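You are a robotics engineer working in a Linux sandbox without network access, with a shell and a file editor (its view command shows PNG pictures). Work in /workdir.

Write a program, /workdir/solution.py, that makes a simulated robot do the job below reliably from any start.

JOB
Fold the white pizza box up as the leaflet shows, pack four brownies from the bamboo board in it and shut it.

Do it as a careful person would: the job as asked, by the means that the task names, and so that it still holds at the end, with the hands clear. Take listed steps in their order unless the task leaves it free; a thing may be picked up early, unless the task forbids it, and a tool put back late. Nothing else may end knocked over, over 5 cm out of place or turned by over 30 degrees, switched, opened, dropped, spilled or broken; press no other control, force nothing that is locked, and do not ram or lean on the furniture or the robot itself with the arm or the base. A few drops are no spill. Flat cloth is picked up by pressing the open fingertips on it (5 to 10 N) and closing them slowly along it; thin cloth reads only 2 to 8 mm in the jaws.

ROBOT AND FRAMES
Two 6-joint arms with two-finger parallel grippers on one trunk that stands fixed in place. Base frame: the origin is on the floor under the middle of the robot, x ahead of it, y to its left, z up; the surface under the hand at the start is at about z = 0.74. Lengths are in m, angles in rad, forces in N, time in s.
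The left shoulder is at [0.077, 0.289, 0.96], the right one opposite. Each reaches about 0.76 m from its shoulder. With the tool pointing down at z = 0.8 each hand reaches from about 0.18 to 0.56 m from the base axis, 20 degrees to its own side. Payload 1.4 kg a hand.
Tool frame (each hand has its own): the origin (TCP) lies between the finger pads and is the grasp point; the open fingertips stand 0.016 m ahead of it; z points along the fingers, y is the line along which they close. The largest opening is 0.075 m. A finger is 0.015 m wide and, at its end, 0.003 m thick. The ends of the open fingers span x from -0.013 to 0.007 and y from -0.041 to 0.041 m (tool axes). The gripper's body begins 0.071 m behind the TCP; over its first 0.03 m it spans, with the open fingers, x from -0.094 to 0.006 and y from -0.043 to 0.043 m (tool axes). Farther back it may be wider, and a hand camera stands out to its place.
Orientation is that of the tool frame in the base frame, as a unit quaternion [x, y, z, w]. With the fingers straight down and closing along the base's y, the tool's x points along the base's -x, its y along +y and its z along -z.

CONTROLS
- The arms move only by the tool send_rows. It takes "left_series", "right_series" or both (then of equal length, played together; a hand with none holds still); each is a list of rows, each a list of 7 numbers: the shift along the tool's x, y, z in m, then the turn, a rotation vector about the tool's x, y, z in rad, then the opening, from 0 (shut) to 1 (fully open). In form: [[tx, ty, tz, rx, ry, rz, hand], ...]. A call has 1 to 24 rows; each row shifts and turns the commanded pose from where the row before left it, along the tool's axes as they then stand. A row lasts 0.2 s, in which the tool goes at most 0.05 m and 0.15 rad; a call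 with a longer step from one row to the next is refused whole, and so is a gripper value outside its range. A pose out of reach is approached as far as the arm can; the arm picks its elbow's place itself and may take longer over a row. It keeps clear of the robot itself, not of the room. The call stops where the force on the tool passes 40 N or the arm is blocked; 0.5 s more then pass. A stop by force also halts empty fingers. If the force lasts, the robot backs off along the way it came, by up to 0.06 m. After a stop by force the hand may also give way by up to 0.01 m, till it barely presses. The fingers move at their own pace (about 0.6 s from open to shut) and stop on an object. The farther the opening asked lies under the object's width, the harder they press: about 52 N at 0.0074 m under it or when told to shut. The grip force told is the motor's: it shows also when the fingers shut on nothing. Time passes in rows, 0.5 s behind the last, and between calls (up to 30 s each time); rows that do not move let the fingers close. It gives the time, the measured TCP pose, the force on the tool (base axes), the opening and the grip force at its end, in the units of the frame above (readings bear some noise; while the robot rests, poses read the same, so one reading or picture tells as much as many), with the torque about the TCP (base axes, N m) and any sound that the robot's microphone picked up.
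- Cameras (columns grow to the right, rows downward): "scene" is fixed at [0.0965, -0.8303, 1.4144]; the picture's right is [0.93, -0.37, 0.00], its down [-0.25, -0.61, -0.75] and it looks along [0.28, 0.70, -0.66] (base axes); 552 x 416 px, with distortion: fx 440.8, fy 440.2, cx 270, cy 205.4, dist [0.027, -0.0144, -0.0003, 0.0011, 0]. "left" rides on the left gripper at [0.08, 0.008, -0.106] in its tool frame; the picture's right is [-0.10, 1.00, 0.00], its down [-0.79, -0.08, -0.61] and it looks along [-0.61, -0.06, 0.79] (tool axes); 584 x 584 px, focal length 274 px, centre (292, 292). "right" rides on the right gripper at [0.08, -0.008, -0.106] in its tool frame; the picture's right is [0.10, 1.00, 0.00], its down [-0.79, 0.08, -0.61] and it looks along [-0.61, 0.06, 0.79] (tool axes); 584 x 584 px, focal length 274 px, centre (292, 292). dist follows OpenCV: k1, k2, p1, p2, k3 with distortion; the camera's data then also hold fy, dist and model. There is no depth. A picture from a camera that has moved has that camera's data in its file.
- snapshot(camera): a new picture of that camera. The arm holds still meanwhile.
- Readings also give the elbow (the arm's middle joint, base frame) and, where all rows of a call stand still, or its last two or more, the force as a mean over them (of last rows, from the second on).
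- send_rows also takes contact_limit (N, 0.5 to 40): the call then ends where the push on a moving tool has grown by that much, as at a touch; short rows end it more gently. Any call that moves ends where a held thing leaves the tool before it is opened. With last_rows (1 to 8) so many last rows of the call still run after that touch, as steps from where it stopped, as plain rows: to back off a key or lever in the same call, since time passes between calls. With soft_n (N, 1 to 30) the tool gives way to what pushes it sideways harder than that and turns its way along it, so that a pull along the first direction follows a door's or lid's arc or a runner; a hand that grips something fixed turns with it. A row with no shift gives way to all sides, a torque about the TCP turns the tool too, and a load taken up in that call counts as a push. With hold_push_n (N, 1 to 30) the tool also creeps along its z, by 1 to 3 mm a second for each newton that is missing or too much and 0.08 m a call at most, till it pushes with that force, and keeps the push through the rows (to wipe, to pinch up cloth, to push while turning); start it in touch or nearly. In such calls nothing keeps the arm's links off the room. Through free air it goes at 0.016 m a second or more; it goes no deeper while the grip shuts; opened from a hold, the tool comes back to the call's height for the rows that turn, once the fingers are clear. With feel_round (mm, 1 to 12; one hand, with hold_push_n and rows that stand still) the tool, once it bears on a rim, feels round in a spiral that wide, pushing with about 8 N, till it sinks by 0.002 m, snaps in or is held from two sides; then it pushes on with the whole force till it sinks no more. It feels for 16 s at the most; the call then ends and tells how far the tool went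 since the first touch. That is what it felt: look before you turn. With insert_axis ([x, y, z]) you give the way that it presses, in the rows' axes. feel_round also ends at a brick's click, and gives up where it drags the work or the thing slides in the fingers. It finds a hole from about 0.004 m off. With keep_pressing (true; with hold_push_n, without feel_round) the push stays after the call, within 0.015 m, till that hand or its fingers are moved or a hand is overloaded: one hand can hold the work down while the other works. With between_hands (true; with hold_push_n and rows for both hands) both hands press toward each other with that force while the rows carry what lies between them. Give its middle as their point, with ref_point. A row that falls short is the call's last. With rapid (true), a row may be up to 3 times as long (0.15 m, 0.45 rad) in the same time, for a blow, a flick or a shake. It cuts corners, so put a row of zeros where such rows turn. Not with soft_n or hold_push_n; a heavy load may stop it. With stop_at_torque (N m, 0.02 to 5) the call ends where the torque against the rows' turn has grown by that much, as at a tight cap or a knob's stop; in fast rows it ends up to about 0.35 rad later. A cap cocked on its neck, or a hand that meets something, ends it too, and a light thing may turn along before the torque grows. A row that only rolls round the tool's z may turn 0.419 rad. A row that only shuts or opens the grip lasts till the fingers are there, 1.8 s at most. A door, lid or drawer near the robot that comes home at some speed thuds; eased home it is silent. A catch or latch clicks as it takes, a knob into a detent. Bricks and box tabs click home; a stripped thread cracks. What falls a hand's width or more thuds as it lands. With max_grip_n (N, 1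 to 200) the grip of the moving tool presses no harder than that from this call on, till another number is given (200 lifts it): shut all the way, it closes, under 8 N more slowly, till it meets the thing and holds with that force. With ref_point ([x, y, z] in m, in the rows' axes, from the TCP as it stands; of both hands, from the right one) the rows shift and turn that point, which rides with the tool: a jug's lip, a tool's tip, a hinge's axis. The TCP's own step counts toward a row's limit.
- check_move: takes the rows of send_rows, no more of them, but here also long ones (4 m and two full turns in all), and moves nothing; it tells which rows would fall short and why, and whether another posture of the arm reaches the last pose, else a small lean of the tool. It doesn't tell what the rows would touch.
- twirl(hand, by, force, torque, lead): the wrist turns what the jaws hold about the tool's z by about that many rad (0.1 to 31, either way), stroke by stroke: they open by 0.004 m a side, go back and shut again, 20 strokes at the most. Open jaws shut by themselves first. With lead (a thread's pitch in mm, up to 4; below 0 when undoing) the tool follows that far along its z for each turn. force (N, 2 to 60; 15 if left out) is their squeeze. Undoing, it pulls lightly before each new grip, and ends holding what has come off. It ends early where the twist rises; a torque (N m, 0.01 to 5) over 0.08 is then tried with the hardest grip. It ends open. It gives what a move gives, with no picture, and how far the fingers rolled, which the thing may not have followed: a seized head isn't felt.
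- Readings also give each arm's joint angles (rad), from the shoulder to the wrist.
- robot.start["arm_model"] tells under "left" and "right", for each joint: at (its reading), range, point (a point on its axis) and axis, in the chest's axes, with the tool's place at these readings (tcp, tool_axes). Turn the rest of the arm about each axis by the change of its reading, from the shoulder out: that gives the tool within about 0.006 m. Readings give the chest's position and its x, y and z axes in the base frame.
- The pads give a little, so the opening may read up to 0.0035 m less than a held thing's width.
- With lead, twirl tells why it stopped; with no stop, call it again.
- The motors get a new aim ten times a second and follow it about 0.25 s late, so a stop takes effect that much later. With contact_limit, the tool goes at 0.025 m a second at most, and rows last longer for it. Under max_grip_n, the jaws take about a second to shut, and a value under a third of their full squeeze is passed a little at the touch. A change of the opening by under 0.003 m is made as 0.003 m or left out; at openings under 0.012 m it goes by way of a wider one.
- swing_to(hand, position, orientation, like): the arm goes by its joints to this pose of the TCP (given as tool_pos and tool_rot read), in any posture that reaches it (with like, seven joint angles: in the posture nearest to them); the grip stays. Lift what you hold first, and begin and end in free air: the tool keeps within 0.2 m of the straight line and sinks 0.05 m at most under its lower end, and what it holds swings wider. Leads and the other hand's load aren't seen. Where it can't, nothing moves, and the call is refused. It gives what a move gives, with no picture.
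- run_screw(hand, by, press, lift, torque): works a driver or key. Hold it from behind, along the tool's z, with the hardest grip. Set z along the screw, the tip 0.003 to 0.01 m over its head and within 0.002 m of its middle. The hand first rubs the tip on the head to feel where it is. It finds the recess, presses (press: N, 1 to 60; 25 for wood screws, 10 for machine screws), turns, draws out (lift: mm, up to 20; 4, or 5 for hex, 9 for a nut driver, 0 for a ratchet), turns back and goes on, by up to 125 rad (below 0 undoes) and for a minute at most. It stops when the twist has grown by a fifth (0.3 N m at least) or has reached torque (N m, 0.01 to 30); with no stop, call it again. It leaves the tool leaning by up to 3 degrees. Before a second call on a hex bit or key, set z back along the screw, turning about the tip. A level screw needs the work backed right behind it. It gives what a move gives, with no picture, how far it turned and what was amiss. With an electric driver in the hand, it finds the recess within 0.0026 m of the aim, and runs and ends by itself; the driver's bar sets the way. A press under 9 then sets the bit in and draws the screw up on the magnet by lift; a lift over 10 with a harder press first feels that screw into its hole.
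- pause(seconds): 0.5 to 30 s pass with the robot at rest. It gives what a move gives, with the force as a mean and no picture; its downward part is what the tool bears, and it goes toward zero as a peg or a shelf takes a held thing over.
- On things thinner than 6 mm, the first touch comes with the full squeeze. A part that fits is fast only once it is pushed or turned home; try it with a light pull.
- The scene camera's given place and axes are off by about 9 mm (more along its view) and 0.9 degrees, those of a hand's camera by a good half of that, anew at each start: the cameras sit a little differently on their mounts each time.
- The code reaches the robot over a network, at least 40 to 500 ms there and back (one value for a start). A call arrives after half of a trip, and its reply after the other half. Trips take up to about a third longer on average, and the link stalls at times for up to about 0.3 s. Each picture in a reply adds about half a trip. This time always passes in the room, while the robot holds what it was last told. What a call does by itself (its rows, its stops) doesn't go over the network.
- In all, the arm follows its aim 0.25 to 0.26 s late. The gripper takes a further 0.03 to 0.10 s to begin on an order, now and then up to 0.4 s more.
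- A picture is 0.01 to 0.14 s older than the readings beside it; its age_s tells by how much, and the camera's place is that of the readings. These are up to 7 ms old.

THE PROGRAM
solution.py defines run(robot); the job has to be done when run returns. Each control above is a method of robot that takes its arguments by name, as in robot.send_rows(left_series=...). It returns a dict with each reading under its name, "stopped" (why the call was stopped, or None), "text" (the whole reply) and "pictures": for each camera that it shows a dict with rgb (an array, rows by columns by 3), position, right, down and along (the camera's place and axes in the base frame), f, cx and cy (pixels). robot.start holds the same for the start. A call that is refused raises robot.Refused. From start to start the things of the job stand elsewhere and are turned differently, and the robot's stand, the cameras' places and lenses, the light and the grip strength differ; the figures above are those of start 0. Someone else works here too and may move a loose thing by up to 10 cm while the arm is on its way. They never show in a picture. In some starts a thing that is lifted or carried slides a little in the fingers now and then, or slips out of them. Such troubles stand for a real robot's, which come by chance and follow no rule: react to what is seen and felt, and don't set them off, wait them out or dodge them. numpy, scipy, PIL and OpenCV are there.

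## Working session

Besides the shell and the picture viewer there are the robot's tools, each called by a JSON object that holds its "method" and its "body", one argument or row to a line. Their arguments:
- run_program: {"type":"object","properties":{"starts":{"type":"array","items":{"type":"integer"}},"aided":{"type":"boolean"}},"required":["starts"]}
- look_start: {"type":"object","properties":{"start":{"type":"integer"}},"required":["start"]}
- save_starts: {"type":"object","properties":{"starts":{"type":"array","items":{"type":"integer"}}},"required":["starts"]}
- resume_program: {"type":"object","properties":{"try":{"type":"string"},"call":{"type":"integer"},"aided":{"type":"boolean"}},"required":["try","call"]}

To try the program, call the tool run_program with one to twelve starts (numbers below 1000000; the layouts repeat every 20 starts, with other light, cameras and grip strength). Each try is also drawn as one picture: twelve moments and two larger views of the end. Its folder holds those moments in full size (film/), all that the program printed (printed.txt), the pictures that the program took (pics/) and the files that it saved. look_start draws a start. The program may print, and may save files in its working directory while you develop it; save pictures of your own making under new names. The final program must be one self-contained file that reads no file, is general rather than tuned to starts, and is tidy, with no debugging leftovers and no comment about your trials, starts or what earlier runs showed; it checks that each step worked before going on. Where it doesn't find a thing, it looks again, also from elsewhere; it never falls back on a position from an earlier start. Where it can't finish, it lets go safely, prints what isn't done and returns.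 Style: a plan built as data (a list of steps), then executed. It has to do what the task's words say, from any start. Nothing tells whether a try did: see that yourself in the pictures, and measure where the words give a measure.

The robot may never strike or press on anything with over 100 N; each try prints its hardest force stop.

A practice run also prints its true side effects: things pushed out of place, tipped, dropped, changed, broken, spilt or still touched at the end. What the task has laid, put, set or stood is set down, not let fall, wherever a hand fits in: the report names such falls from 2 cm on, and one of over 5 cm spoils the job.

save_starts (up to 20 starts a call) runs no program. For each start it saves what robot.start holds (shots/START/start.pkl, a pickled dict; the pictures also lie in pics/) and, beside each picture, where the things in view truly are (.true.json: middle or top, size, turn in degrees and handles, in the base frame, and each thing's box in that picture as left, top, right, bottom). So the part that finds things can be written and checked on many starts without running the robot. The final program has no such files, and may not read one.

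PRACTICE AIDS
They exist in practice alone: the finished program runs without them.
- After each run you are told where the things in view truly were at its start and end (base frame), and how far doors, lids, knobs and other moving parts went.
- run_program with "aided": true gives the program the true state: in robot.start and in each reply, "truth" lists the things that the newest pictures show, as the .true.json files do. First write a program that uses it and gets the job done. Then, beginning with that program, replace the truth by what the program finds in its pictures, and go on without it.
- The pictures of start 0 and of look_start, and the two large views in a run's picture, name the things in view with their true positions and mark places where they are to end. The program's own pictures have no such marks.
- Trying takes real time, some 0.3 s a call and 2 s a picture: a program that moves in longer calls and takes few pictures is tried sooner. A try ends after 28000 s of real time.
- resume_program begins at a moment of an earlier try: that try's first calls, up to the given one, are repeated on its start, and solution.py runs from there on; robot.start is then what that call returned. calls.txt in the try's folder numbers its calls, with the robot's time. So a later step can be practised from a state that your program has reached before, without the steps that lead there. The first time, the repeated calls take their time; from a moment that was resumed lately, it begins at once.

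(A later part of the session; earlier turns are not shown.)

```bash
cd /workdir; ls; wc -l p/*; cat b; cat tools/hook.py tools/extra.py
```

```text
__pycache__
b
build.sh
dev
full.txt
lg
old
p
pics
runs
shots
solution.py
start0
tmp
tools
w
   97 p/10_geometry.py
   85 p/20_arm.py
  127 p/30_blank.py
  301 p/40_vision.py
  204 p/50_rig.py
  218 p/60_basics.py
  109 p/70_flaps.py
   88 p/75_ears.py
  163 p/80_front.py
   45 p/85_lid.py
  105 p/90_pack.py
   81 p/95_shut.py
 1623 total
#!/bin/bash
# ./b "STEPS expr" [run:n | run:stepname-prefix ...]
cd /workdir; cat p/*.py tools/hook.py tools/extra.py > solution.py
STEPS="$1"; shift
[ -n "$1" ] && python3 - "$@" <<'Q'
import sys,pickle,glob,re
out=[]
for arg in sys.argv[1:]:
    r,n=arg.split(':'); r=r.replace('_','_start') if 'start' not in r else r
    d=sorted(glob.glob(f'runs/{r}')+glob.glob(f'runs/{r}_*'))[0]; S=pickle.load(open(d+'/states.pkl','rb'))
    if not n.isdigit(): n=[re.search(r'@(\d+)',l)[1] for l in open(d+'/log.txt') if l.startswith('== '+n)][0]
    n=int(n); last=int(open(d+'/calls.txt').read().strip().split('\n')[-1].split()[0])
    out.append(S[n]); print('resume',d[5:],last-S['n']+n)
open('solution.py','a').write(f'STATE={out!r}\n')
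Q
[ -n "$STEPS" ] && echo "STEPS=[$STEPS]" >> solution.py; python3 -m py_compile solution.py
import pickle as _pk, sys as _sys, base64 as _b64, traceback as _tb
_KEY={'far wall':'left side','near wall':'right side','far front ear':'left front ear','near front ear':'right front ear','far back ear':'left back ear','near back ear':'right back ear','front':'front wall','rim':'wall top','inner':'inner wall','back':'back wall','lid':'lid','far wing':'left lid wing','near wing':'right lid wing','flap':'lid flap'}
_SH=dict(zip(_KEY,'F N Ff Nf Fb Nb fr rim in bk lid Fw Nw flap'.split()))
class _D: log=[]; n=0; ang=dict.fromkeys(_KEY,0.); shown={}; truth=[]; box=None; shots=[]; states={}; data=[]; step=''; t=0; gauge=None
def say(*a): _D.log.append(' '.join(map(str,a))); open('log.txt','w').write('\n'.join(_D.log)+'\n')
def fmt(v,d=0): return '('+','.join(f'{k:.{d}f}' for k in v).replace('-0,','0,')+')'
def _news():
    now={_SH[k]:f'{v:.0f}'.replace('-0','0') for k,v in _D.ang.items()}
    if _D.box: b=_D.box; now['box']=f"{fmt(np.array(b['centre'][:2])*1000)}{(b['yaw']+360)%360-180:.0f}"+(f"t{b['tilt']}" if b['tilt'] else '')
    out=' '.join(f'{k}={v}' for k,v in now.items() if v!=_D.shown.get(k,'0')); _D.shown.update(now); return out
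def _caller():
    f=_sys._getframe(2); own=('play','roll','pinned','go','grip','shift','travel','settle','send','land','look','must_look','hover','_send','_look','_obs','<listcomp>','ease_off','servo')
    first=None
    while f and f.f_code.co_name in own:
        if f.f_code.co_name in('travel','settle','land','grip','ease_off','servo'): first=f.f_code.co_name
        f=f.f_back
    return (first+':' if first else '')+f.f_code.co_name[:9]
class _Robot:
    def __init__(s,r): s.r=r; s.start=r.start; s.Refused=r.Refused; s.note(r.start)
    def note(s,r):
        _D.truth=r.get('truth') or []; th={t['name'].replace('white pizza box ',''):t for t in _D.truth}; _D.t=r.get('time',_D.t)
        _D.ang.update({k:th[v]['now'] for k,v in _KEY.items() if v in th}); _D.box=th.get('white pizza box',_D.box); _D.live={k for k,v in _KEY.items() if v in th}; return r
    def __getattr__(s,k):
        def f(**kw):
            r=s.note(getattr(s.r,k)(**kw)); _D.n+=1
            x=[l for l in r['text'].split('\n') if not l.startswith(('left_','right_','chest','time','left joints','right joints','stops so'))]
            if x and k=='send_rows': say('   !',' / '.join(x)[:200])
            return r
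        return f
_aim0=Hand.aim
def _aim(s,axes,place,point=TIP,push=(0,0,0)): s._pt=point; s._pl=np.array(place,float); s._ax=axes; return _aim0(s,axes,place,point,push)
Hand.aim=_aim
_send0=Rig.send
def _send(g,rows,**kw):
    c=_caller()
    try: _send0(g,rows,**kw)
    finally:
        for h in rows:
            p=h.where(getattr(h,'_pt',TIP)); _D.data.append((_D.step,c,h.side,h.commanded,h.read_pose,h.joints,h.read('ft_force'),h.read('torque')))
            if (not c.startswith(('travel','land','ease_off','settle')) or VERBOSE or c.startswith('travel') and np.linalg.norm(h.force)>6):
                e=f"e{fmt(p-h._pl)} r{fmt(np.degrees(rotvec(h.pose[:3,:3]@h._ax.T)))}" if hasattr(h,'_pl') else ''
                say(f"{_D.n} {c} {h.side[0].upper()}{fmt(p)} {e} F{fmt(h.force)} w{h.width:.0f} g{h.read('grip_force'):.0f} |",_news())
Rig.send=_send
_snap0=Hand.snap
def _snap(s):
    r=_snap0(s); _D.cur=dict(n=_D.n,step=_D.step,cam=s.side,png=cv2.imencode('.png',r[0]['rgb'])[1],pic={k:v for k,v in r[0].items() if k!='rgb'},last={k:v for k,v in s.rig.reply.items() if k not in('pictures','truth')},truth=_D.truth,ang=dict(_D.ang),live=_D.live,box=_D.box)
    _D.shots.append(_D.cur); return r
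Hand.snap=_snap
_obs0=World.observe
def _obs(w,side,camera_at,view,doubts=()):
    before=w.state[:3].copy(); f0=dict(w.folds)
    if not _D.step.startswith('survey'): _D.cur.update(state=w.state.copy(),cov=w.covariance[:3,:3].copy(),folds=f0,doubts=doubts)
    m=_obs0(w,side,camera_at,view,doubts); bad=''
    if not _D.step.startswith('survey'):
        _D.cur.update(after=w.state[:3].copy(),est=dict(w.folds))
        if _D.truth: bad=' '.join(f'{_SH[k]}~{w.folds[k]:.0f}/{_D.ang[k]:.0f}' for k in _KEY if abs(w.folds[k]-_D.ang[k])>3 and k in _D.live)
        else: bad=' '.join(f'{_SH[k]}~{w.folds[k]:.0f}' for k in _KEY if abs(w.folds[k]-f0[k])>2.5)
        say(f'{_D.n} look {side[0].upper()}',f'{m.found:.0f}/{m.sought:.0f} s{m.surprise:.0f}' if m else 'FAILED','d'+fmt(w.state[:3]-before),'sd'+fmt(np.sqrt(np.diag(w.covariance)[:3]),1),bad,'|',_news())
        if TRUE_FOLDS: _true(w)
    elif not m or m.found<0.85*m.sought or m.surprise>15: say('survey',side,f'{m.found:.0f}/{m.sought:.0f} s{m.surprise:.0f}' if m else 'FAILED')
    return m
World.observe=_obs
def _true(w):
    w.folds.update({k:max(v,0) for k,v in _D.ang.items()})
    if w.folds['rim']>76 and w.folds['front']>85: w.folds.update(LOCKED)
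def _keep(g): return _b64.b64encode(_pk.dumps(dict(model=g._model,state=g.world.state.tolist(),cov=g.world.covariance.tolist(),folds={k:float(v) for k,v in g.world.folds.items()},hands=[(h.commanded.tolist(),float(h.opening)) for h in g.hands],reads=[h.read_pose.tolist() for h in g.hands],ang=_D.ang,memo=getattr(g,'memo',None)))).decode()
def peek(rig,*cams):
    for c in cams or ('scene',): rig.robot.snapshot(camera=c)
    say('   ',_news())
    if TRUE_FOLDS: _true(rig.world)
def _begin(robot):
    r=_Robot(robot); S=None
    if STATE:
        now=r.pause(seconds=0.5)
        S=min((_pk.loads(_b64.b64decode(k)) for k in STATE),key=lambda S:sum(np.abs(np.array(c)[:3,3]-np.array(now[h+'_tool_pos'])*1000).sum() for h,c in zip(('left','right'),S.get('reads') or [c for c,o in S['hands']])))
        r.start={**now,'arm_model':S['model']}
    g=Rig(r); g._model=r.start['arm_model']
    if S:
        g.world.state=np.array(S['state']); g.world.covariance=np.array(S['cov']); g.world.folds=S['folds']; _D.ang={**S['ang'],**{k:_D.ang[k] for k in _D.live}}
        for h,(c,o) in zip(g.hands,S['hands']): h.commanded=np.array(c); h.opening=o
        if S['memo'] is not None: g.memo=S['memo']
    return g
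def _mark(g,name):
    _D.step=name; _D.states[_D.n]=_keep(g); say('==',name,f'@{_D.n} t{_D.t:.0f}')
def _end(g):
    _mark(g,'end'); peek(g); _D.states['n']=_D.n
    for k in ('states','shots','data'): _pk.dump(getattr(_D,k),open(k+'.pkl','wb'))
def run(robot):
    g=_begin(robot)
    try:
        for step in STEPS: _mark(g,' '.join(map(str,(step[0].__name__,*step[1:])))); step[0](g,*step[1:])
    except Setback as e: say('SETBACK',e)
    except Exception: say(_tb.format_exc()[-700:])
    _end(g)
STATE=None; TRUE_FOLDS=True; VERBOSE=False

ALL=[(survey,),(raise_wall,'near wall'),(raise_wall,'far wall'),*[(fold_ear,e) for e in EARS],(curl_inner_wall,),(raise_front,),(lock_front,),(crease_wing,'far wing'),(crease_wing,'near wing'),(crease_flap,),(raise_lid,),*[(pack,n) for n in (1,2,3,4)],(shut,)]
def FROM(a,b=None):
    N=[' '.join(map(str,(s[0].__name__,*s[1:]))) for s in ALL]; i=[k for k,n in enumerate(N) if n.startswith(a)][0]
    return ALL[i:[k for k,n in enumerate(N) if n.startswith(b)][-1]+1 if b else None]
```

```bash
cd /workdir; cat p/00* p/10* p/20* p/30*
```

```text
"""Folds a flat pizza box blank, packs four brownies into it and shuts it.

Lengths are in mm, angles in degrees (joints and rotation vectors in rad), forces in N. Places are given in the box
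frame: its origin lies on the table under the middle of the floor panel, u points to the far wall, v to the front
wall and z up. The hand cameras match the card's edges to a model of the blank. That calibrates the arms, locates the
box and measures the folds.
"""
import re
from contextlib import contextmanager

import cv2
import numpy as np

TABLE = 740.0
UP = np.array([0.0, 0.0, 1.0])


class Setback(Exception):
    """A step did not go as planned."""


# ---------------------------------------------------------------- geometry

def vec(*values):
    return np.array(values, float)


def sin(degrees):
    return np.sin(np.radians(degrees))


def cos(degrees):
    return np.cos(np.radians(degrees))


def rotation(vector):
    return cv2.Rodrigues(np.asarray(vector, float))[0]


def rotvec(matrix):
    return cv2.Rodrigues(np.ascontiguousarray(matrix))[0].ravel()


def rx(degrees):
    return rotation([np.radians(degrees), 0, 0])


def ry(degrees):
    return rotation([0, np.radians(degrees), 0])


def rz(degrees):
    return rotation([0, 0, np.radians(degrees)])


def att(face, azimuth=0, tilt=0):
    """Attitude of a hand: fingers down with the camera looking toward `face`, then tips swung toward `azimuth`."""
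    return rz(azimuth) @ ry(-tilt) @ rz(face - azimuth) @ np.diag([-1.0, 1.0, -1.0])


def frame(axes, origin):
    pose = np.eye(4)
    pose[:3, :3], pose[:3, 3] = axes, origin
    return pose


def squared_up(axes):
    left, _, right = np.linalg.svd(axes)
    return left @ right


def apply(pose, points):
    return np.asarray(points) @ pose[:3, :3].T + pose[:3, 3]


def inverse(pose):
    return frame(pose[:3, :3].T, -pose[:3, :3].T @ pose[:3, 3])


def nudged(pose, step):
    """The pose shifted by step[:3] and turned about its origin by step[3:], both in the outer axes."""
    return frame(rotation(step[3:6]) @ pose[:3, :3], pose[:3, 3] + step[:3])


def step_between(start, end):
    return np.r_[end[:3, 3] - start[:3, 3], rotvec(end[:3, :3] @ start[:3, :3].T)]


def on_table(x, y, yaw):
    return frame(rz(yaw), (x, y, TABLE))


def between(start, end, count):
    """Evenly spaced values after `start`, up to `end`."""
    return list(np.linspace(start, end, count + 1)[1:])


# ---------------------------------------------------------------- arms

JOINTS = [0, 1, 3, 4, 5, 6]
SERVO_STIFFNESS = vec(250, 350, 350, 20, 12, 10) * 1000      # N mm per rad between command and reading
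FLEX = vec(0.5, 0.5, 1.5, 12, 14, 14) * 1e-6                 # rad per N mm between reading and true angle
HAND_WEIGHT, HAND_CENTRE = 9.8, vec(-40, 0, -120)
# Unknowns of each arm: joint offsets (6), shift (3) and lean (2) of its foot, shift (3) and turn (3) of its camera.
ERROR_MEAN = np.r_[np.zeros(9), 0.005, -0.017, np.zeros(6)]
ERROR_SPREAD = np.r_[np.radians([1, 1, 1, 2.5, 2.5, 5]), 8, 8, 4, 0.008, 0.008, 5, 5, 5, 0.008, 0.008, 0.008]


class Arm:
    """Kinematics of one arm, and how its true hand departs from the readings."""

    def __init__(self, model, chest):
        self.home = np.array(model['at'])[JOINTS]
        self.limits = np.array(model['range'])[JOINTS]
        self.points = apply(chest, np.array(model['point'])[JOINTS] * 1000)
        axes = np.array(model['axis'])[JOINTS] @ chest[:3, :3].T
        self.axes = axes / np.linalg.norm(axes, axis=1)[:, None]
        self.tool = chest @ frame(squared_up(np.array(model['tool_axes']).T), np.array(model['tcp']) * 1000)

    def forward(self, joints):
        """Tool pose, Jacobian and a point on each joint's axis."""
        pose, points, axes = np.eye(4), [], []
        for point, axis, angle in zip(self.points, self.axes, joints - self.home):
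            points.append(apply(pose, point))
            axes.append(pose[:3, :3] @ axis)
            turn = rotation(axis * angle)
            pose = pose @ frame(turn, point - turn @ point)
        pose, points, axes = pose @ self.tool, np.array(points), np.array(axes)
        return pose, np.vstack([np.cross(axes, pose[:3, 3] - points).T, axes.T]), points

    def solve(self, pose, joints=None):
        """Joint angles for a tool pose, and their margin to the limits (negative when out of reach)."""
        joints = self.home if joints is None else joints
        scale = vec(1, 1, 1, 200, 200, 200)
        for _ in range(60):
            now, jacobian, _ = self.forward(joints)
            error, jacobian = step_between(now, pose) * scale, jacobian * scale[:, None]
            if np.linalg.norm(error) < 0.02:
                break
            step = np.linalg.solve(jacobian.T @ jacobian + 10 * np.eye(6), jacobian.T @ error)
            joints = joints + step * min(1, 0.3 / np.abs(step).max())
        margin = np.minimum(joints - self.limits[:, 0], self.limits[:, 1] - joints).min()
        return joints, margin if np.linalg.norm(error) < 1 else -1

    def foot(self, errors):
        turn = rotation([errors[9], errors[10], 0])
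        return frame(turn, errors[6:9] + self.points[0] - turn @ self.points[0])

    def bend(self, joints, errors, load):
        """What each joint truly has beyond its reading, under a load (force and torque) on the tool."""
        pose, jacobian, _ = self.forward(joints)
        weight = -HAND_WEIGHT * UP
        return errors[:6] + FLEX * (jacobian.T @ (load + np.r_[weight, np.cross(pose[:3, :3] @ HAND_CENTRE, weight)]))

    def true_pose(self, joints, errors, load=0):
        return self.foot(errors) @ self.forward(joints + self.bend(joints, errors, load))[0]

    def command(self, pose, errors, push):
        """Pose to command so that the hand truly is at `pose` while it exerts `push` (force and torque)."""
        joints, _ = self.solve(inverse(self.foot(errors)) @ pose)
        give = self.forward(joints)[1].T @ push / SERVO_STIFFNESS
        return self.forward(joints - self.bend(joints, errors, -push) + give)[0]

    def spheres(self, joints, pose, width):
        """Spheres (x, y, z, radius) that fill the arm, the gripper and its camera."""
        def chain(start, end, count):
            return list(np.linspace(start, end, count))

        hand = chain((-44, 0, -110, 40), (-44, 0, -170, 34), 3) + [(85, 0, -114, 24), (30, 0, -125, 16)]
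        hand += chain((-12, -36, -88, 22), (-12, 36, -88, 22), 5) + chain((-8, -16, -76, 15), (-8, 16, -76, 15), 3)
        for side in (-1, 1):
            y = side * width / 2
            hand += chain((2, y + side, 11, 5), (-4, y + side * 4, -8, 10), 4)
            hand += chain((-8, y + side * 6, -20, 14), (-18, y + side * 12, -62, 25), 5)
            hand += [(x, side * 36, -88, 20) for x in (-80, -44)] + [(x, y + side * 12, -80, 18) for x in (-78, -46)]
        hand = np.array(hand)
        hand[:, :3] = apply(pose, hand[:, :3])
        at = self.forward(joints)[2]
        links = [chain(np.r_[at[i], radius], np.r_[at[i + 1], radius], 7) for i, radius in ((1, 50), (2, 45), (3, 42))]
        return np.vstack([hand, *links])


# ---------------------------------------------------------------- the blank

CARD = 2.8


def _panels():
    """name: (parent, point on its crease, axis of its crease, outline, numbers of the outline's cut sides)."""
    panels = {
        'floor': (None, None, None, [(-86.5, -91.5), (86.5, -91.5), (86.5, 91.5), (-86.5, 91.5)], ()),
        'front': ('floor', (0, 91.5), (1, 0), [(-88.8, 91.5), (88.8, 91.5), (88.8, 139.7), (-88.8, 139.7)], (1, 3)),
        'rim': ('front', (0, 139.7), (1, 0), [(-84.6, 139.7), (84.6, 139.7), (84.6, 146.5), (-84.6, 146.5)], (1, 3)),
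        'inner': ('rim', (0, 146.5), (1, 0), [(-84.6, 146.5), (84.6, 146.5), (81.2, 192.8), (-81.2, 192.8)], (1, 3)),
        'back': ('floor', (0, -91.5), (-1, 0), [(86.5, -91.5), (-86.5, -91.5), (-86.5, -140), (86.5, -140)], (1, 3)),
        'lid': ('back', (0, -140), (-1, 0), [(81.2, -140), (-81.2, -140), (-81.2, -313.4), (81.2, -313.4)], ()),
        'flap': ('lid', (0, -313.4), (-1, 0), [(77.7, -313.4), (-77.7, -313.4), (-66, -353.3), (66, -353.3)],
                 (1, 2, 3)),
    }
    halves = {
        'wall': ('floor', (86.5, 0), (0, -1), [(86.5, 88.2), (86.5, -88.2), (135, -88.2), (135, 88.2)], (2,)),
        'front ear': ('wall', (0, 88.2), (1, 0),
                      [(90.5, 88.2), (133, 88.2), (133, 128.2), (123, 148.2), (90.5, 148.2)], (1, 2, 3, 4)),
        'back ear': ('wall', (0, -88.2), (-1, 0),
                     [(133, -88.2), (90.1, -88.2), (90.1, -144.2), (123, -144.2), (133, -124.2)], (1, 2, 3, 4)),
        'wing': ('lid', (81.2, 0), (0, -1),
                 [(81.2, -145.8), (81.2, -307.6), (122.4, -291.3), (122.4, -190), (109, -165.5), (100.5, -155.4),
                  (91.4, -148.8)], (1, 2, 3, 4, 5, 6)),
    }
    for side, sign in (('far', 1), ('near', -1)):
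        for name, (parent, point, axis, outline, cut) in halves.items():
            parent = f'{side} {parent}' if parent in halves else parent
            panels[f'{side} {name}'] = (parent, (sign * point[0], point[1]), (axis[0], sign * axis[1]),
                                        [(sign * u, v) for u, v in outline], cut)
    return panels


PANELS = _panels()
NAMES = list(PANELS)
HINGES = NAMES[1:]
# The folds that the seated tabs hold fast.
LOCKED = {'front': 89.9, 'rim': 80.1, 'inner': 99.9, 'far wall': 88.9, 'near wall': 88.9,
          'far front ear': 89.9, 'near front ear': 89.9}


def _handed(outline):
    """1 for an outline that runs anticlockwise, else -1."""
    (a, b), (c, d) = np.subtract(outline[1], outline[0]), np.subtract(outline[2], outline[1])
    return np.sign(a * d - b * c)


def _edge_samples():
    """Points along the cuts and creases of the flat blank: place, outward normal, panel number, crease or not."""
    lines = [('inner', (a, v), (b, v), 1, False)
             for a, b, v in ((81, 66, 192.8), (64, 32, 195.6), (31, -31, 192.8), (-32, -64, 195.6), (-66, -81, 192.8))]
    for a, b in ((29.7, 66), (-66, -29.7)):
        lines += [('floor', (b, 82.7), (a, 82.7), 1, False), ('floor', (a, 87), (b, 87), 1, False)]
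    for name in HINGES:
        outline, cut = PANELS[name][3:]
        lines += [(name, outline[i], outline[(i + 1) % len(outline)], _handed(outline), i == 0) for i in (0, *cut)]
    samples = []
    for name, start, end, handed, crease in lines:
        length = np.linalg.norm(np.subtract(end, start))
        along = np.subtract(end, start) / length
        for distance in np.arange(2.5, length - 1, 3.0):
            samples.append((*(start + distance * along), *(handed * along[::-1] * (1, -1)), NAMES.index(name), crease))
    samples = np.array(samples)
    return samples[:, :2], samples[:, 2:4], samples[:, 4].astype(int), samples[:, 5] > 0


EDGE_PLACE, EDGE_NORMAL, EDGE_PANEL, EDGE_IS_CREASE = _edge_samples()


def carried_by(hinge):
    """Which edge samples move with a hinge."""
    def hangs_on(name):
        return name is not None and (name == hinge or hangs_on(PANELS[name][0]))

    return np.array([hangs_on(name) for name in NAMES])[EDGE_PANEL]


def panel_poses(folds):
    """For each panel, the pose that takes it from the flat blank to its place at these fold angles."""
    poses = {'floor': np.eye(4)}
    for name in HINGES:
        parent, point, axis = PANELS[name][:3]
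        turn, centre = rotation(vec(*axis, 0) * np.radians(folds[name])), vec(*point, CARD / 2)
        poses[name] = poses[parent] @ frame(turn, centre - turn @ centre)
    return poses


def crossings(poses, eye, points):
    """For each panel and point: how far beyond the point the ray from the eye crosses the panel (nan if not)."""
    beyond = np.full((len(NAMES), len(points)), np.nan)
    for row, name in zip(beyond, NAMES):
        flat = inverse(poses[name])
        origin = apply(flat, eye)
        rays = apply(flat, points) - origin
        share = (CARD / 2 - origin[2]) / (rays[:, 2] + 1e-9)
        corners = np.array(PANELS[name][3])
        normals = (np.roll(corners, -1, 0) - corners)[:, ::-1] * (1, -1) * _handed(corners)
        outside = (origin[:2] + share[:, None] * rays[:, :2]) @ normals.T - (corners * normals).sum(1)
        hit = (outside < np.linalg.norm(normals, axis=1)).all(1) & (share > 0)
        row[hit] = ((share - 1) * np.linalg.norm(rays, axis=1))[hit]
    return beyond


class Outline:
    """The edge samples of the folded blank as they face an eye."""

    def __init__(self, folds, eye):
        self.poses = panel_poses(folds)
        poses = np.array([self.poses[name] for name in NAMES])[EDGE_PANEL]
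        face = poses[:, :3, 2]
        self.outward = np.einsum('nij,nj->ni', poses[:, :3, :2], EDGE_NORMAL)
        self.along = np.cross(face, self.outward)
        middle = np.einsum('nij,nj->ni', poses[:, :3, :2], EDGE_PLACE) + poses[:, :3, 3] + face * CARD / 2
        facing = ((eye - middle) * face).sum(1) / np.linalg.norm(eye - middle, axis=1)
        fold = np.array([folds.get(name, 0) for name in NAMES])[EDGE_PANEL]
        ridge = self.outward * sin(fold / 2)[:, None] - face * cos(fold / 2)[:, None]
        self.points = middle + CARD / 2 * np.where(EDGE_IS_CREASE[:, None], ridge, face * np.sign(facing)[:, None])
        beyond = crossings(self.poses, eye, self.points)
        beyond[EDGE_PANEL, np.arange(len(fold))] = np.nan
        hidden = (beyond < np.where(EDGE_IS_CREASE, -6, -1)).any(0)
        self.shown = ~hidden & np.where(EDGE_IS_CREASE, (fold > 45) & (facing < -0.12), np.abs(facing) > 0.12)
        self.white = ~EDGE_IS_CREASE & (facing > 0) & (face[:, 2] > 0.7)     # surely brighter than what lies outside
        self.weight = np.where(EDGE_IS_CREASE, 0.3, np.where(self.white, 1.0, 0.5))

cat: 'p/00*': No such file or directory
```

```bash
cd /workdir; cat p/40* p/50*
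```

```text
# ---------------------------------------------------------------- seeing

BEARINGS = 16
APEX = vec(6.5, 0, 13)                                        # the fingertips' top as the hand camera sees it
POSE_NOISE = np.diag(np.r_[[0.8] * 3, [0.003] * 3] ** 2)      # what the arm model leaves unexplained


def sample(image, pixels):
    pixels = pixels.astype(np.float32)
    return cv2.remap(image, pixels[..., 0], pixels[..., 1], cv2.INTER_LINEAR, borderMode=cv2.BORDER_REPLICATE)


def camera_pose(picture):
    axes = np.array([picture['right'], picture['down'], picture['along']]).T
    return frame(squared_up(axes), np.array(picture['position']) * 1000)


def fingertip_pixel(picture, guess):
    """The topmost point of the dark finger near this pixel, or None."""
    left, top = (guess - 36).astype(int)
    patch = cv2.GaussianBlur(picture['rgb'][top:top + 92, left:left + 72, 0].astype(np.float32), (0, 0), 0.6)
    patch = cv2.resize(patch, None, fx=4, fy=4, interpolation=cv2.INTER_CUBIC)
    dark, light = np.percentile(patch, (3, 70))
    finger = cv2.morphologyEx((patch < dark + 0.36 * (light - dark)).astype(np.uint8), cv2.MORPH_OPEN,
                              cv2.getStructuringElement(cv2.MORPH_ELLIPSE, (13, 13)))
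    labels = cv2.connectedComponents(finger)[1]
    if not labels[-1].any():
        return None
    rows, columns = np.nonzero(labels == np.bincount(labels[-1][labels[-1] > 0]).argmax())
    if rows.min() < 2:
        return None
    return vec(columns[rows < rows.min() + 6].mean() + 0.5, rows.min()) / 4 + (left, top)


def mount_shift(picture, mount, width):
    """How far the camera sits from its given mount, judged by where the open fingertips show; None if unclear."""
    tips = np.array([APEX + (0, side * (width / 2 + 1.4), 0) for side in (-1, 1)])
    centre, rays = vec(picture['cx'], picture['cy']), []
    for tip in apply(inverse(mount), tips):
        pixel = fingertip_pixel(picture, picture['f'] * tip[:2] / tip[2] + centre)
        if pixel is None:
            return None
        rays.append(mount[:3, :3] @ np.r_[(pixel - centre) / picture['f'], 1])
    lengths, misfit = np.linalg.lstsq(np.c_[-rays[0], rays[1]], tips[1] - tips[0], rcond=None)[:2]
    shift = (tips - lengths[:, None] * rays).mean(0) - mount[:3, 3]
    return shift if misfit.sum() < 9 and np.abs(shift).max() < 20 else None


class View:
    """A hand camera's picture, with the robot masked out. Spheres are given in the camera's frame."""

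    def __init__(self, picture, spheres):
        self.rgb = cv2.GaussianBlur(picture['rgb'].astype(np.float32), (0, 0), 0.7)
        self.focal, self.centre = picture['f'], vec(picture['cx'], picture['cy']) - 0.5
        self.shade = np.log(self.rgb[..., 2] + 12)
        self.size = np.array(self.shade.shape[::-1])
        rays = self.rays(np.stack(np.meshgrid(*[np.arange(1.5, n, 4) for n in self.size]), -1))
        spheres = spheres[np.linalg.norm(spheres[:, :3], axis=1) > spheres[:, 3] + 5]
        covered = (rays @ spheres[:, :3].T > np.sqrt((spheres[:, :3] ** 2).sum(1) - spheres[:, 3] ** 2)).any(-1)
        covered = cv2.resize(cv2.dilate(covered.astype(np.uint8), np.ones((3, 3))), tuple(self.size.tolist()))
        self.clear = np.pad(1 - covered[4:-4, 4:-4], 4).astype(np.float32)
        self.contrast, self.maps = None, {}

    def rays(self, pixels):
        rays = np.concatenate([(pixels - self.centre) / self.focal, np.ones_like(pixels[..., :1])], -1)
        return rays / np.linalg.norm(rays, axis=-1, keepdims=True)

    def pixels(self, points):
        """Where points of the camera's frame show; those behind it fall far outside."""
        depth = points[..., 2:]
        return np.where(depth > 20, self.focal * points[..., :2] / np.maximum(depth, 20) + self.centre, -1e4)

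    def project(self, outline, cameras, chosen):
        """For each camera pose and chosen sample: pixel, outward unit normal, and weight (0 where not in sight)."""
        axes, eyes = cameras[:, :3, :3], cameras[:, None, :3, 3]
        points = outline.points[chosen] - eyes
        pixels = self.pixels(points @ axes)
        along = self.pixels((points + outline.along[chosen]) @ axes) - pixels
        outward = self.pixels((points + outline.outward[chosen]) @ axes) - pixels
        scale = np.linalg.norm(along, axis=-1) + 1e-9
        normals = along[..., ::-1] * (1, -1) / scale[..., None]
        normals *= np.sign((normals * outward).sum(-1))[..., None]
        return pixels, normals, outline.weight[chosen] * np.minimum(scale, 1) * (sample(self.clear, pixels) > 0.9)

    def edge_maps(self, slack):
        """For each bearing: evidence (-1 to 1) of a step to darker within `slack` pixels, then of any step."""
        if self.contrast is None:
            x, y = np.meshgrid(*[np.arange(-7, 8)] * 2)
            steps = []
            for bearing in np.arange(BEARINGS // 2) * 360 / BEARINGS:
                across, along = x * cos(bearing) + y * sin(bearing), y * cos(bearing) - x * sin(bearing)
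                kernel = -across * np.exp(-across ** 2 / 2.5 - along ** 2 / 24)
                steps.append(cv2.filter2D(self.shade, -1, 2 * kernel / np.abs(kernel).sum()) * self.clear)
            self.contrast = [np.clip((step - 0.06) / 0.16, 0, 1) for step in steps + [-step for step in steps]]
        if slack not in self.maps:
            disc = cv2.getStructuringElement(cv2.MORPH_ELLIPSE, (2 * slack + 1, 2 * slack + 1))
            darker = [cv2.dilate(step, disc) for step in self.contrast]
            either = [np.maximum(darker[i], 0.8 * darker[i - BEARINGS // 2]) for i in range(BEARINGS)]
            self.maps[slack] = np.array([cv2.blur(near, (slack, slack)) - 0.3 - 0.6 * cv2.blur(near, (81, 81))
                                         for near in darker + either])
        return self.maps[slack]

    def score(self, outline, cameras, chosen, slack):
        """How well the chosen samples lie on edges of the picture, for each camera pose."""
        pixels, normals, weight = self.project(outline, cameras, chosen)
        bearing = np.rint(np.arctan2(normals[..., 1], normals[..., 0]) * BEARINGS / (2 * np.pi)).astype(int) % BEARINGS
        pixels = np.clip(np.rint(pixels), 0, self.size - 1).astype(int)
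        evidence = self.edge_maps(slack)[bearing + BEARINGS * ~outline.white[chosen], pixels[..., 1], pixels[..., 0]]
        return (weight * evidence).sum(-1)

    def nearest_edges(self, pixels, normals, white, reach):
        """Distance along each normal to the likeliest edge, and whether there is one."""
        places = np.arange(-reach - 1, reach + 1.01, 0.5)
        line = pixels[:, None] + places[:, None] * normals[:, None]
        aside = (normals[:, ::-1] * (1, -1))[:, None]
        profile = np.mean([sample(self.shade, line + shift * aside) for shift in (-3, -1.5, 0, 1.5, 3)], 0)
        step, places = (profile[:, :-4] - profile[:, 4:]) * (sample(self.clear, line[:, 2:-2]) > 0.9), places[2:-2]
        step = np.where(white[:, None], step, np.maximum(step, -0.6 * step))
        best = (np.minimum(step, 0.35 + 0.1 * step) * np.exp(-0.6 * (places / reach) ** 2)).argmax(1)
        inside = (best > 0) & (best < len(places) - 1)
        best, rows = np.clip(best, 1, len(places) - 2), np.arange(len(pixels))
        before, peak, after = step[rows, best - 1], step[rows, best], step[rows, best + 1]
        refined = np.clip(0.5 * (after - before) / np.maximum(2 * peak - before - after, 1e-3), -1, 1)
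        return places[best] + 0.5 * refined, inside & (peak > 0.07)


class Match:
    """The camera pose and loose folds that lay the outline on a view's edges, refined from a first guess."""

    def __init__(self, view, camera, folds, expected, covariance):
        self.camera, self.folds, self.prior = camera, dict(folds), covariance
        loose = [name for name in HINGES if folds[name] > 2 and folds[name] != LOCKED.get(name)]
        self.found = self.sought = 0.0
        stiffness = np.diag(np.r_[np.zeros(6), [np.radians(8) ** -2] * len(loose)])
        stiffness[:6, :6] = np.linalg.inv(covariance)
        self.information = stiffness
        for reach in (10, 7, 5, 4, 3, 3):
            outline = Outline(self.folds, self.camera[:3, 3])
            pixels, normals, weight = (a[0] for a in view.project(outline, self.camera[None], slice(None)))
            used = np.flatnonzero(outline.shown & (weight > 0))
            if len(used) < 8:
                self.found = self.sought = 0.0
                return
            gaps, found = view.nearest_edges(pixels[used], normals[used], outline.white[used], reach)
            slopes = self.slopes(view, outline, used, normals[used], loose)
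            drift = np.r_[step_between(expected, self.camera), np.radians([self.folds[n] - folds[n] for n in loose])]
            step = np.zeros(len(drift))
            for tolerance in np.maximum(reach / 3 * 0.75 ** np.arange(6), 0.9):
                misses = (gaps - slopes @ step) / tolerance
                trust = 0.25 * found * weight[used] / ((1 + misses ** 2) * tolerance) ** 2
                self.information = slopes.T @ (slopes * trust[:, None]) + stiffness
                step = np.linalg.solve(self.information, slopes.T @ (trust * gaps) - stiffness @ drift)
            self.camera = nudged(self.camera, step)
            for name, change in zip(loose, np.degrees(step[6:])):
                self.folds[name] += change
        self.weights, self.hits = np.zeros((2, len(EDGE_PANEL)))
        self.weights[used] = weight[used]
        self.hits[used] = weight[used] * (found & (np.abs(gaps - slopes @ step) < 1.8))
        self.sought, self.found = self.weights.sum(), self.hits.sum()
        self.surprise = (drift + step)[:6] @ stiffness[:6, :6] @ (drift + step)[:6]

    def slopes(self, view, outline, used, normals, loose):
        """Pixels that each sample moves along its normal, per unit of camera motion and of each loose fold."""
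        points, axes = outline.points[used], self.camera[:3, :3]
        rays = points - self.camera[:3, 3]
        local = rays @ axes
        depth = local[:, 2:]
        pull = np.c_[normals, -(normals * local[:, :2]).sum(1, keepdims=True) / depth] * view.focal / depth @ axes.T
        columns = [-pull, -np.cross(rays, pull)]
        for name in loose:
            pose, (point, axis) = outline.poses[name], PANELS[name][1:3]
            swing = np.cross(pose[:3, :2] @ axis, points - apply(pose, (*point, CARD / 2)))
            columns.append((carried_by(name)[used] * (swing * pull).sum(1))[:, None])
        return np.hstack(columns)

    @property
    def merit(self):
        return 2 * self.found - self.sought - 0.5 * min(self.surprise, 30) if self.sought else -np.inf

    @property
    def good(self):
        return self.found > max(15, 0.6 * self.sought)


def span(name, low, high, stride=4):
    """Alternatives for one fold."""
    return [{name: angle} for angle in np.arange(low, high + 0.1, stride)]


def pairs(first, second):
    return [{**a, **b} for a in first for b in second]


def camera_grid(camera, reach, turn, stride):
    """Camera poses for a box shifted by up to `reach` mm and turned by up to `turn` degrees."""
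    def steps(limit, size):
        return np.arange(-round(limit / size), round(limit / size) + 1) * size

    shifts = np.stack(np.meshgrid(steps(reach, stride), steps(reach, stride), [0]), -1).reshape(-1, 3)
    return [np.array([frame(turned[:3, :3], turned[:3, 3] + shift) for shift in shifts])
            for turned in (frame(rz(yaw), 0) @ camera for yaw in steps(turn, 2.5))]


def best_guesses(view, grid, alternatives, count, wide=False):
    """The best distinct (camera pose, folds) among these."""
    eye = grid[len(grid) // 2][:, :3, 3].mean(0)
    cameras, scores = np.concatenate(grid), []
    for folds in alternatives:
        outline = Outline(folds, eye)
        chosen = np.flatnonzero((outline.shown | wide & ~EDGE_IS_CREASE) & (np.arange(len(EDGE_PANEL)) % 3 == 0))
        scores.append(np.concatenate([view.score(outline, poses, chosen, 7 if wide else 5) for poses in grid]))
    scores, angles, best = np.array(scores), np.array([list(folds.values()) for folds in alternatives]), []
    while len(best) < count and np.isfinite(scores.max()):
        i, j = np.unravel_index(scores.argmax(), scores.shape)
        best.append((cameras[j], alternatives[i]))
        close = np.linalg.norm(cameras[:, :3, 3] - cameras[j, :3, 3], axis=1) < (25 if wide else 12)
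        scores[np.ix_(np.abs(angles - angles[i]).max(1) < 10, close)] = -np.inf
    return best


def best_match(view, camera, covariance, folds, doubts):
    """The best match near a camera pose; each doubt lists alternatives for some folds."""
    spread = np.sqrt(np.diag(covariance))
    grid = camera_grid(camera, min(2.5 * spread[:2].max(), 30), min(2 * np.degrees(spread[5]), 10),
                       np.clip(camera[2, 3] / 40, 4, 7))
    guesses = best_guesses(view, grid, [folds], 2)
    for doubt in doubts:
        guesses = best_guesses(view, grid, [{**guesses[0][1], **option} for option in doubt], 3)
    matches = [Match(view, *guess, camera, covariance) for guess in [(camera, guesses[0][1]), *guesses]]
    return max(matches, key=lambda match: match.merit)


class World:
    """What is believed: the box's place and the arms' errors (one Kalman filter), and the fold angles."""

    PART = {'left': slice(3, 20), 'right': slice(20, 37)}

    def __init__(self):
        self.state = np.r_[390, -190, 0, ERROR_MEAN, ERROR_MEAN]
        self.covariance = np.diag(np.r_[100, 100, 30, ERROR_SPREAD, ERROR_SPREAD] ** 2)
        self.folds = dict.fromkeys(HINGES, 0.0)

    @property
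    def box(self):
        return on_table(*self.state[:3])

    def errors(self, side):
        return self.state[self.PART[side]]

    def set_mount(self, side, shift):
        places = np.r_[self.PART[side]][11:14]
        self.state[places], self.covariance[places, places] = shift, 0.4 ** 2

    def fix_arms(self):
        self.covariance[3:], self.covariance[:, 3:] = 0, 0

    def unsettle(self, shift, turn):
        """Allows for the box having moved by about this much."""
        self.covariance[:3, :3] += np.diag(vec(shift, shift, turn) ** 2)

    def linearise(self, side, camera_at, state):
        """The camera's pose in the box frame in this state, its derivative and its covariance."""
        def camera(values):
            return inverse(on_table(*values[:3])) @ camera_at(values[self.PART[side]])

        pose, slopes = camera(state), np.zeros((6, len(state)))
        for i in np.r_[:3, self.PART[side]]:
            if self.covariance[i, i] > 0:
                slopes[:, i] = step_between(pose, camera(state + 1e-3 * (np.arange(len(state)) == i))) / 1e-3
        return pose, slopes, slopes @ self.covariance @ slopes.T + POSE_NOISE

    def absorb(self, side, camera_at, match):
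        """Kalman update from a matched camera pose."""
        state = self.state
        for _ in range(4):
            pose, slopes, spread = self.linearise(side, camera_at, state)
            gain = self.covariance @ slopes.T @ np.linalg.inv(spread)
            state = self.state + gain @ (step_between(pose, match.camera) + slopes @ (state - self.state))
        information = match.information.copy()
        information[:6, :6] += np.linalg.inv(spread) - np.linalg.inv(match.prior)
        self.covariance = self.covariance - gain @ (spread - np.linalg.inv(information)[:6, :6]) @ gain.T
        self.state, self.folds = state, match.folds

    def observe(self, side, camera_at, view, doubts=()):
        """Takes in a view, searching the whole table if need be. Gives the match, or None."""
        camera, _, spread = self.linearise(side, camera_at, self.state)
        match = best_match(view, camera, spread, self.folds, doubts)
        if not match.good or match.surprise > 40 or self.covariance[0, 0] > 50 ** 2:
            spread = spread + np.diag(vec(6, 6, 0, 0, 0, 0.03) ** 2)
            others = [best_match(view, guess, spread, self.folds, doubts)
                      for guess, _ in best_guesses(view, camera_grid(camera, 140, 35, 9), [self.folds], 4, True)]
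            other = max(others, key=lambda match: match.merit)
            if other.good and other.merit > match.merit + 5:
                match = other
                self.unsettle(100, 30)
        if not match.good:
            return None
        self.absorb(side, camera_at, match)
        return match


# ---------------------------------------------------------------- moving

TIP = vec(3, 0, 16)                # between the fingertips, in the tool frame
OPEN = 75.0


def pad(side, width, height=0):
    """A point on one finger's gripping face, `height` above its end."""
    return TIP + (0, side * width / 2, -height)


def quaternion_axes(quaternion):
    *axis, scalar = quaternion
    return rotation(np.array(axis) * 2 * np.arctan2(np.linalg.norm(axis), scalar) / (np.linalg.norm(axis) + 1e-12))


class Hand:
    """One arm: where its hand truly is, and the commands that bring it somewhere."""

    def __init__(self, rig, side, arm):
        self.rig, self.side, self.arm = rig, side, arm
        self.commanded, self.opening = self.read_pose, self.width
        self.stopped = False                # after a stop the commanded pose is known only roughly

    def read(self, name):
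        return self.rig.reply[f'{self.side}_{name}']

    @property
    def read_pose(self):
        return frame(quaternion_axes(self.read('tool_rot')), np.array(self.read('tool_pos')) * 1000)

    @property
    def joints(self):
        return self.arm.solve(self.read_pose, np.array(self.read('joint angles'))[JOINTS])[0]

    @property
    def width(self):
        return self.read('width') * 1000

    @property
    def force(self):
        """The force on the hand, in the box frame."""
        return self.rig.world.box[:3, :3].T @ self.read('ft_force')

    @property
    def load(self):
        """Force and torque on the hand in the base frame; a reading within its noise counts as none."""
        load = np.r_[self.read('ft_force'), np.array(self.read('torque')) * 1000]
        return load * np.clip(np.linalg.norm(load[:3]) / 3 - 1, 0, 1)

    @property
    def errors(self):
        return self.rig.world.errors(self.side)

    @property
    def pose(self):
        """The hand's true pose in the box frame."""
        return inverse(self.rig.world.box) @ self.arm.true_pose(self.joints, self.errors, self.load)

    def where(self, point=TIP):
        return apply(self.pose, point)

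    def aim(self, axes, place, point=TIP, push=(0, 0, 0)):
        """The command that puts a point of the tool at a place, where it exerts the force `push`."""
        box = self.rig.world.box
        pose, force = box @ frame(axes, place - axes @ point), box[:3, :3] @ push
        return self.arm.command(pose, self.errors, np.r_[force, np.cross(pose[:3, :3] @ point, force)])

    def rows(self, aims, opening=None, stride=30, turn=7.5):
        """Pose and opening for each row of the straight ways through these aims."""
        rows, start = [], self.commanded
        for aim, width in zip(aims, np.broadcast_to(self.opening if opening is None else opening, len(aims))):
            step = step_between(start, aim)
            count = int(np.ceil(max(np.linalg.norm(step[:3]) / stride, np.degrees(np.linalg.norm(step[3:])) / turn, 1)))
            rows += [(nudged(start, step * (i + 1) / count), float(width)) for i in range(count)]
            start = aim
        return rows

    def series(self, rows, count):
        """So many rows in the robot's own form; they count as commanded from now on."""
        series = []
        for pose, width in (rows + (rows[-1:] or [(self.commanded, self.opening)]) * count)[:count]:
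            step = inverse(self.commanded) @ pose
            series.append(np.r_[step[:3, 3] / 1000, rotvec(step[:3, :3]), np.clip(width / OPEN, 0, 1)].tolist())
            self.commanded, self.opening = pose, width
        return series

    def go(self, *aims, opening=None, stride=30, turn=7.5, **options):
        self.rig.send({self: self.rows(aims, opening, stride, turn)}, **options)

    def grip(self, opening, force=200):
        self.go(self.commanded, opening=opening, max_grip_n=force)

    def shift(self, offset, **options):
        self.go(nudged(self.commanded, np.r_[self.rig.world.box[:3, :3] @ offset, 0, 0, 0]), **options)

    def swing(self, start, aim):
        """Poses along the straight line in joint space."""
        first, (last, margin) = self.arm.solve(start)[0], self.arm.solve(aim)
        if margin < 0:
            raise Setback(f'a pose is out of reach of the {self.side} hand')
        poses = [start]
        for joints in between(first, last, 100):
            pose = self.arm.forward(joints)[0]
            step = step_between(poses[-1], pose)
            if np.linalg.norm(step[:3]) > 38 or np.linalg.norm(step[3:]) > 0.115:
                poses.append(pose)
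        return poses[1:] + [aim]

    def travel(self, *aims, opening=None, **options):
        """Moves through free air."""
        if self.stopped:
            self.commanded, self.stopped = self.read_pose, False
            self.rig.reply = self.rig.robot.swing_to(hand=self.side, position=self.read('tool_pos'),
                                                     orientation=self.read('tool_rot'), like=self.read('joint angles'))
        poses = [self.commanded]
        for aim in aims:
            poses += self.swing(poses[-1], aim)
        self.go(*poses[1:], opening=opening, stride=49, turn=8.5, **options)

    def settle(self, axes, place, point=TIP, tolerance=1.2, **options):
        """Goes to a place in free air and works off what the joints' friction leaves over."""
        bias = np.zeros(3)
        for _ in range(3):
            self.go(self.aim(axes, place + bias, point), **options)
            miss = place - self.where(point)
            if np.abs(miss).max() < tolerance:
                break
            bias += np.clip(0.8 * miss, -4, 4)

    def snap(self):
        """A picture, the camera's pose as a function of the arm's errors, and the spheres that fill both arms."""
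        picture = self.rig.robot.snapshot(camera=self.side)['pictures'][self.side]
        joints, load = self.joints, self.load
        mount = inverse(self.read_pose) @ camera_pose(picture)

        def camera_at(errors):
            return self.arm.true_pose(joints, errors, load) @ nudged(frame(np.eye(3), APEX), errors[11:]) @ frame(
                np.eye(3), -APEX) @ mount

        return picture, mount, camera_at, [(hand, hand.joints, hand.load, hand.width) for hand in self.rig.hands]

    def view(self, picture, camera_at, postures):
        spheres = np.vstack([hand.arm.spheres(joints, hand.arm.true_pose(joints, hand.errors, load), width)
                             for hand, joints, load, width in postures])
        spheres[:, :3] = apply(inverse(camera_at(self.errors)), spheres[:, :3])
        return View(picture, spheres)

    def look(self, *doubts, moved=8):
        """Updates the box's place, which may have changed by `moved`, and its folds; tells whether it was seen."""
        picture, _, camera_at, postures = self.snap()
        self.rig.world.unsettle(moved, moved / 4)
        return self.rig.world.observe(self.side, camera_at, self.view(picture, camera_at, postures), doubts)

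    def sight(self):
        """A view and its camera's pose in the box frame."""
        picture, _, camera_at, postures = self.snap()
        return self.view(picture, camera_at, postures), inverse(self.rig.world.box) @ camera_at(self.errors)


class Rig:
    """The robot with its two hands, and what it believes about the world."""

    def __init__(self, robot):
        self.robot, self.reply, self.world = robot, robot.start, World()
        chest = frame(squared_up(np.array(self.reply['chest axes']).T), np.array(self.reply['chest position']) * 1000)
        self.hands = [Hand(self, side, Arm(self.reply['arm_model'][side], chest)) for side in ('left', 'right')]
        self.left, self.right = self.hands
        self.clicks, self.carrying = 0, False

    @property
    def folds(self):
        return self.world.folds

    def send(self, rows, **options):
        """Plays rows for one hand or both. Card that slips from a hand does not end the way."""
        while any(rows.values()):
            count = min(max(map(len, rows.values())), 24)
            resting = {hand: hand.read_pose for hand in self.hands if hand not in rows}
            self.reply = self.robot.send_rows(**options, **{f'{hand.side}_series': hand.series(way, count)
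                                                            for hand, way in rows.items()})
            text = self.reply['text']
            self.clicks += text.count('click')
            if not self.reply['stopped'] and 'out of reach' not in text:
                rows = {hand: way[count:] for hand, way in rows.items()}
                continue
            wanted = {hand: rows.get(hand) or [(hand.commanded, hand.opening)] for hand in self.hands}
            for hand in self.hands:
                hand.commanded, hand.stopped = resting.get(hand, hand.read_pose), True
            if 'left the tool' not in text or self.carrying:
                raise Setback(self.reply['stopped'] or 'a pose was out of reach')
            done = int(re.search(r'row (\d+)', text)[1]) - 1
            rest = {hand: way[min(done, len(way) - 1):] for hand, way in wanted.items()}
            rows = {hand: hand.rows([way[0][0]], way[0][1], 12, 4) + way[1:] for hand, way in rest.items()}

    def place(self, panel, point, out=0, folds={}):
        """Where a point of the flat blank is, `out` off its panel's outer face, with some folds set otherwise."""
        return apply(panel_poses({**self.folds, **folds})[panel], (*point, -out))

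    def normal(self, panel, folds={}):
        """The direction in which a panel's inner face looks."""
        return panel_poses({**self.folds, **folds})[panel][:3, 2]
```

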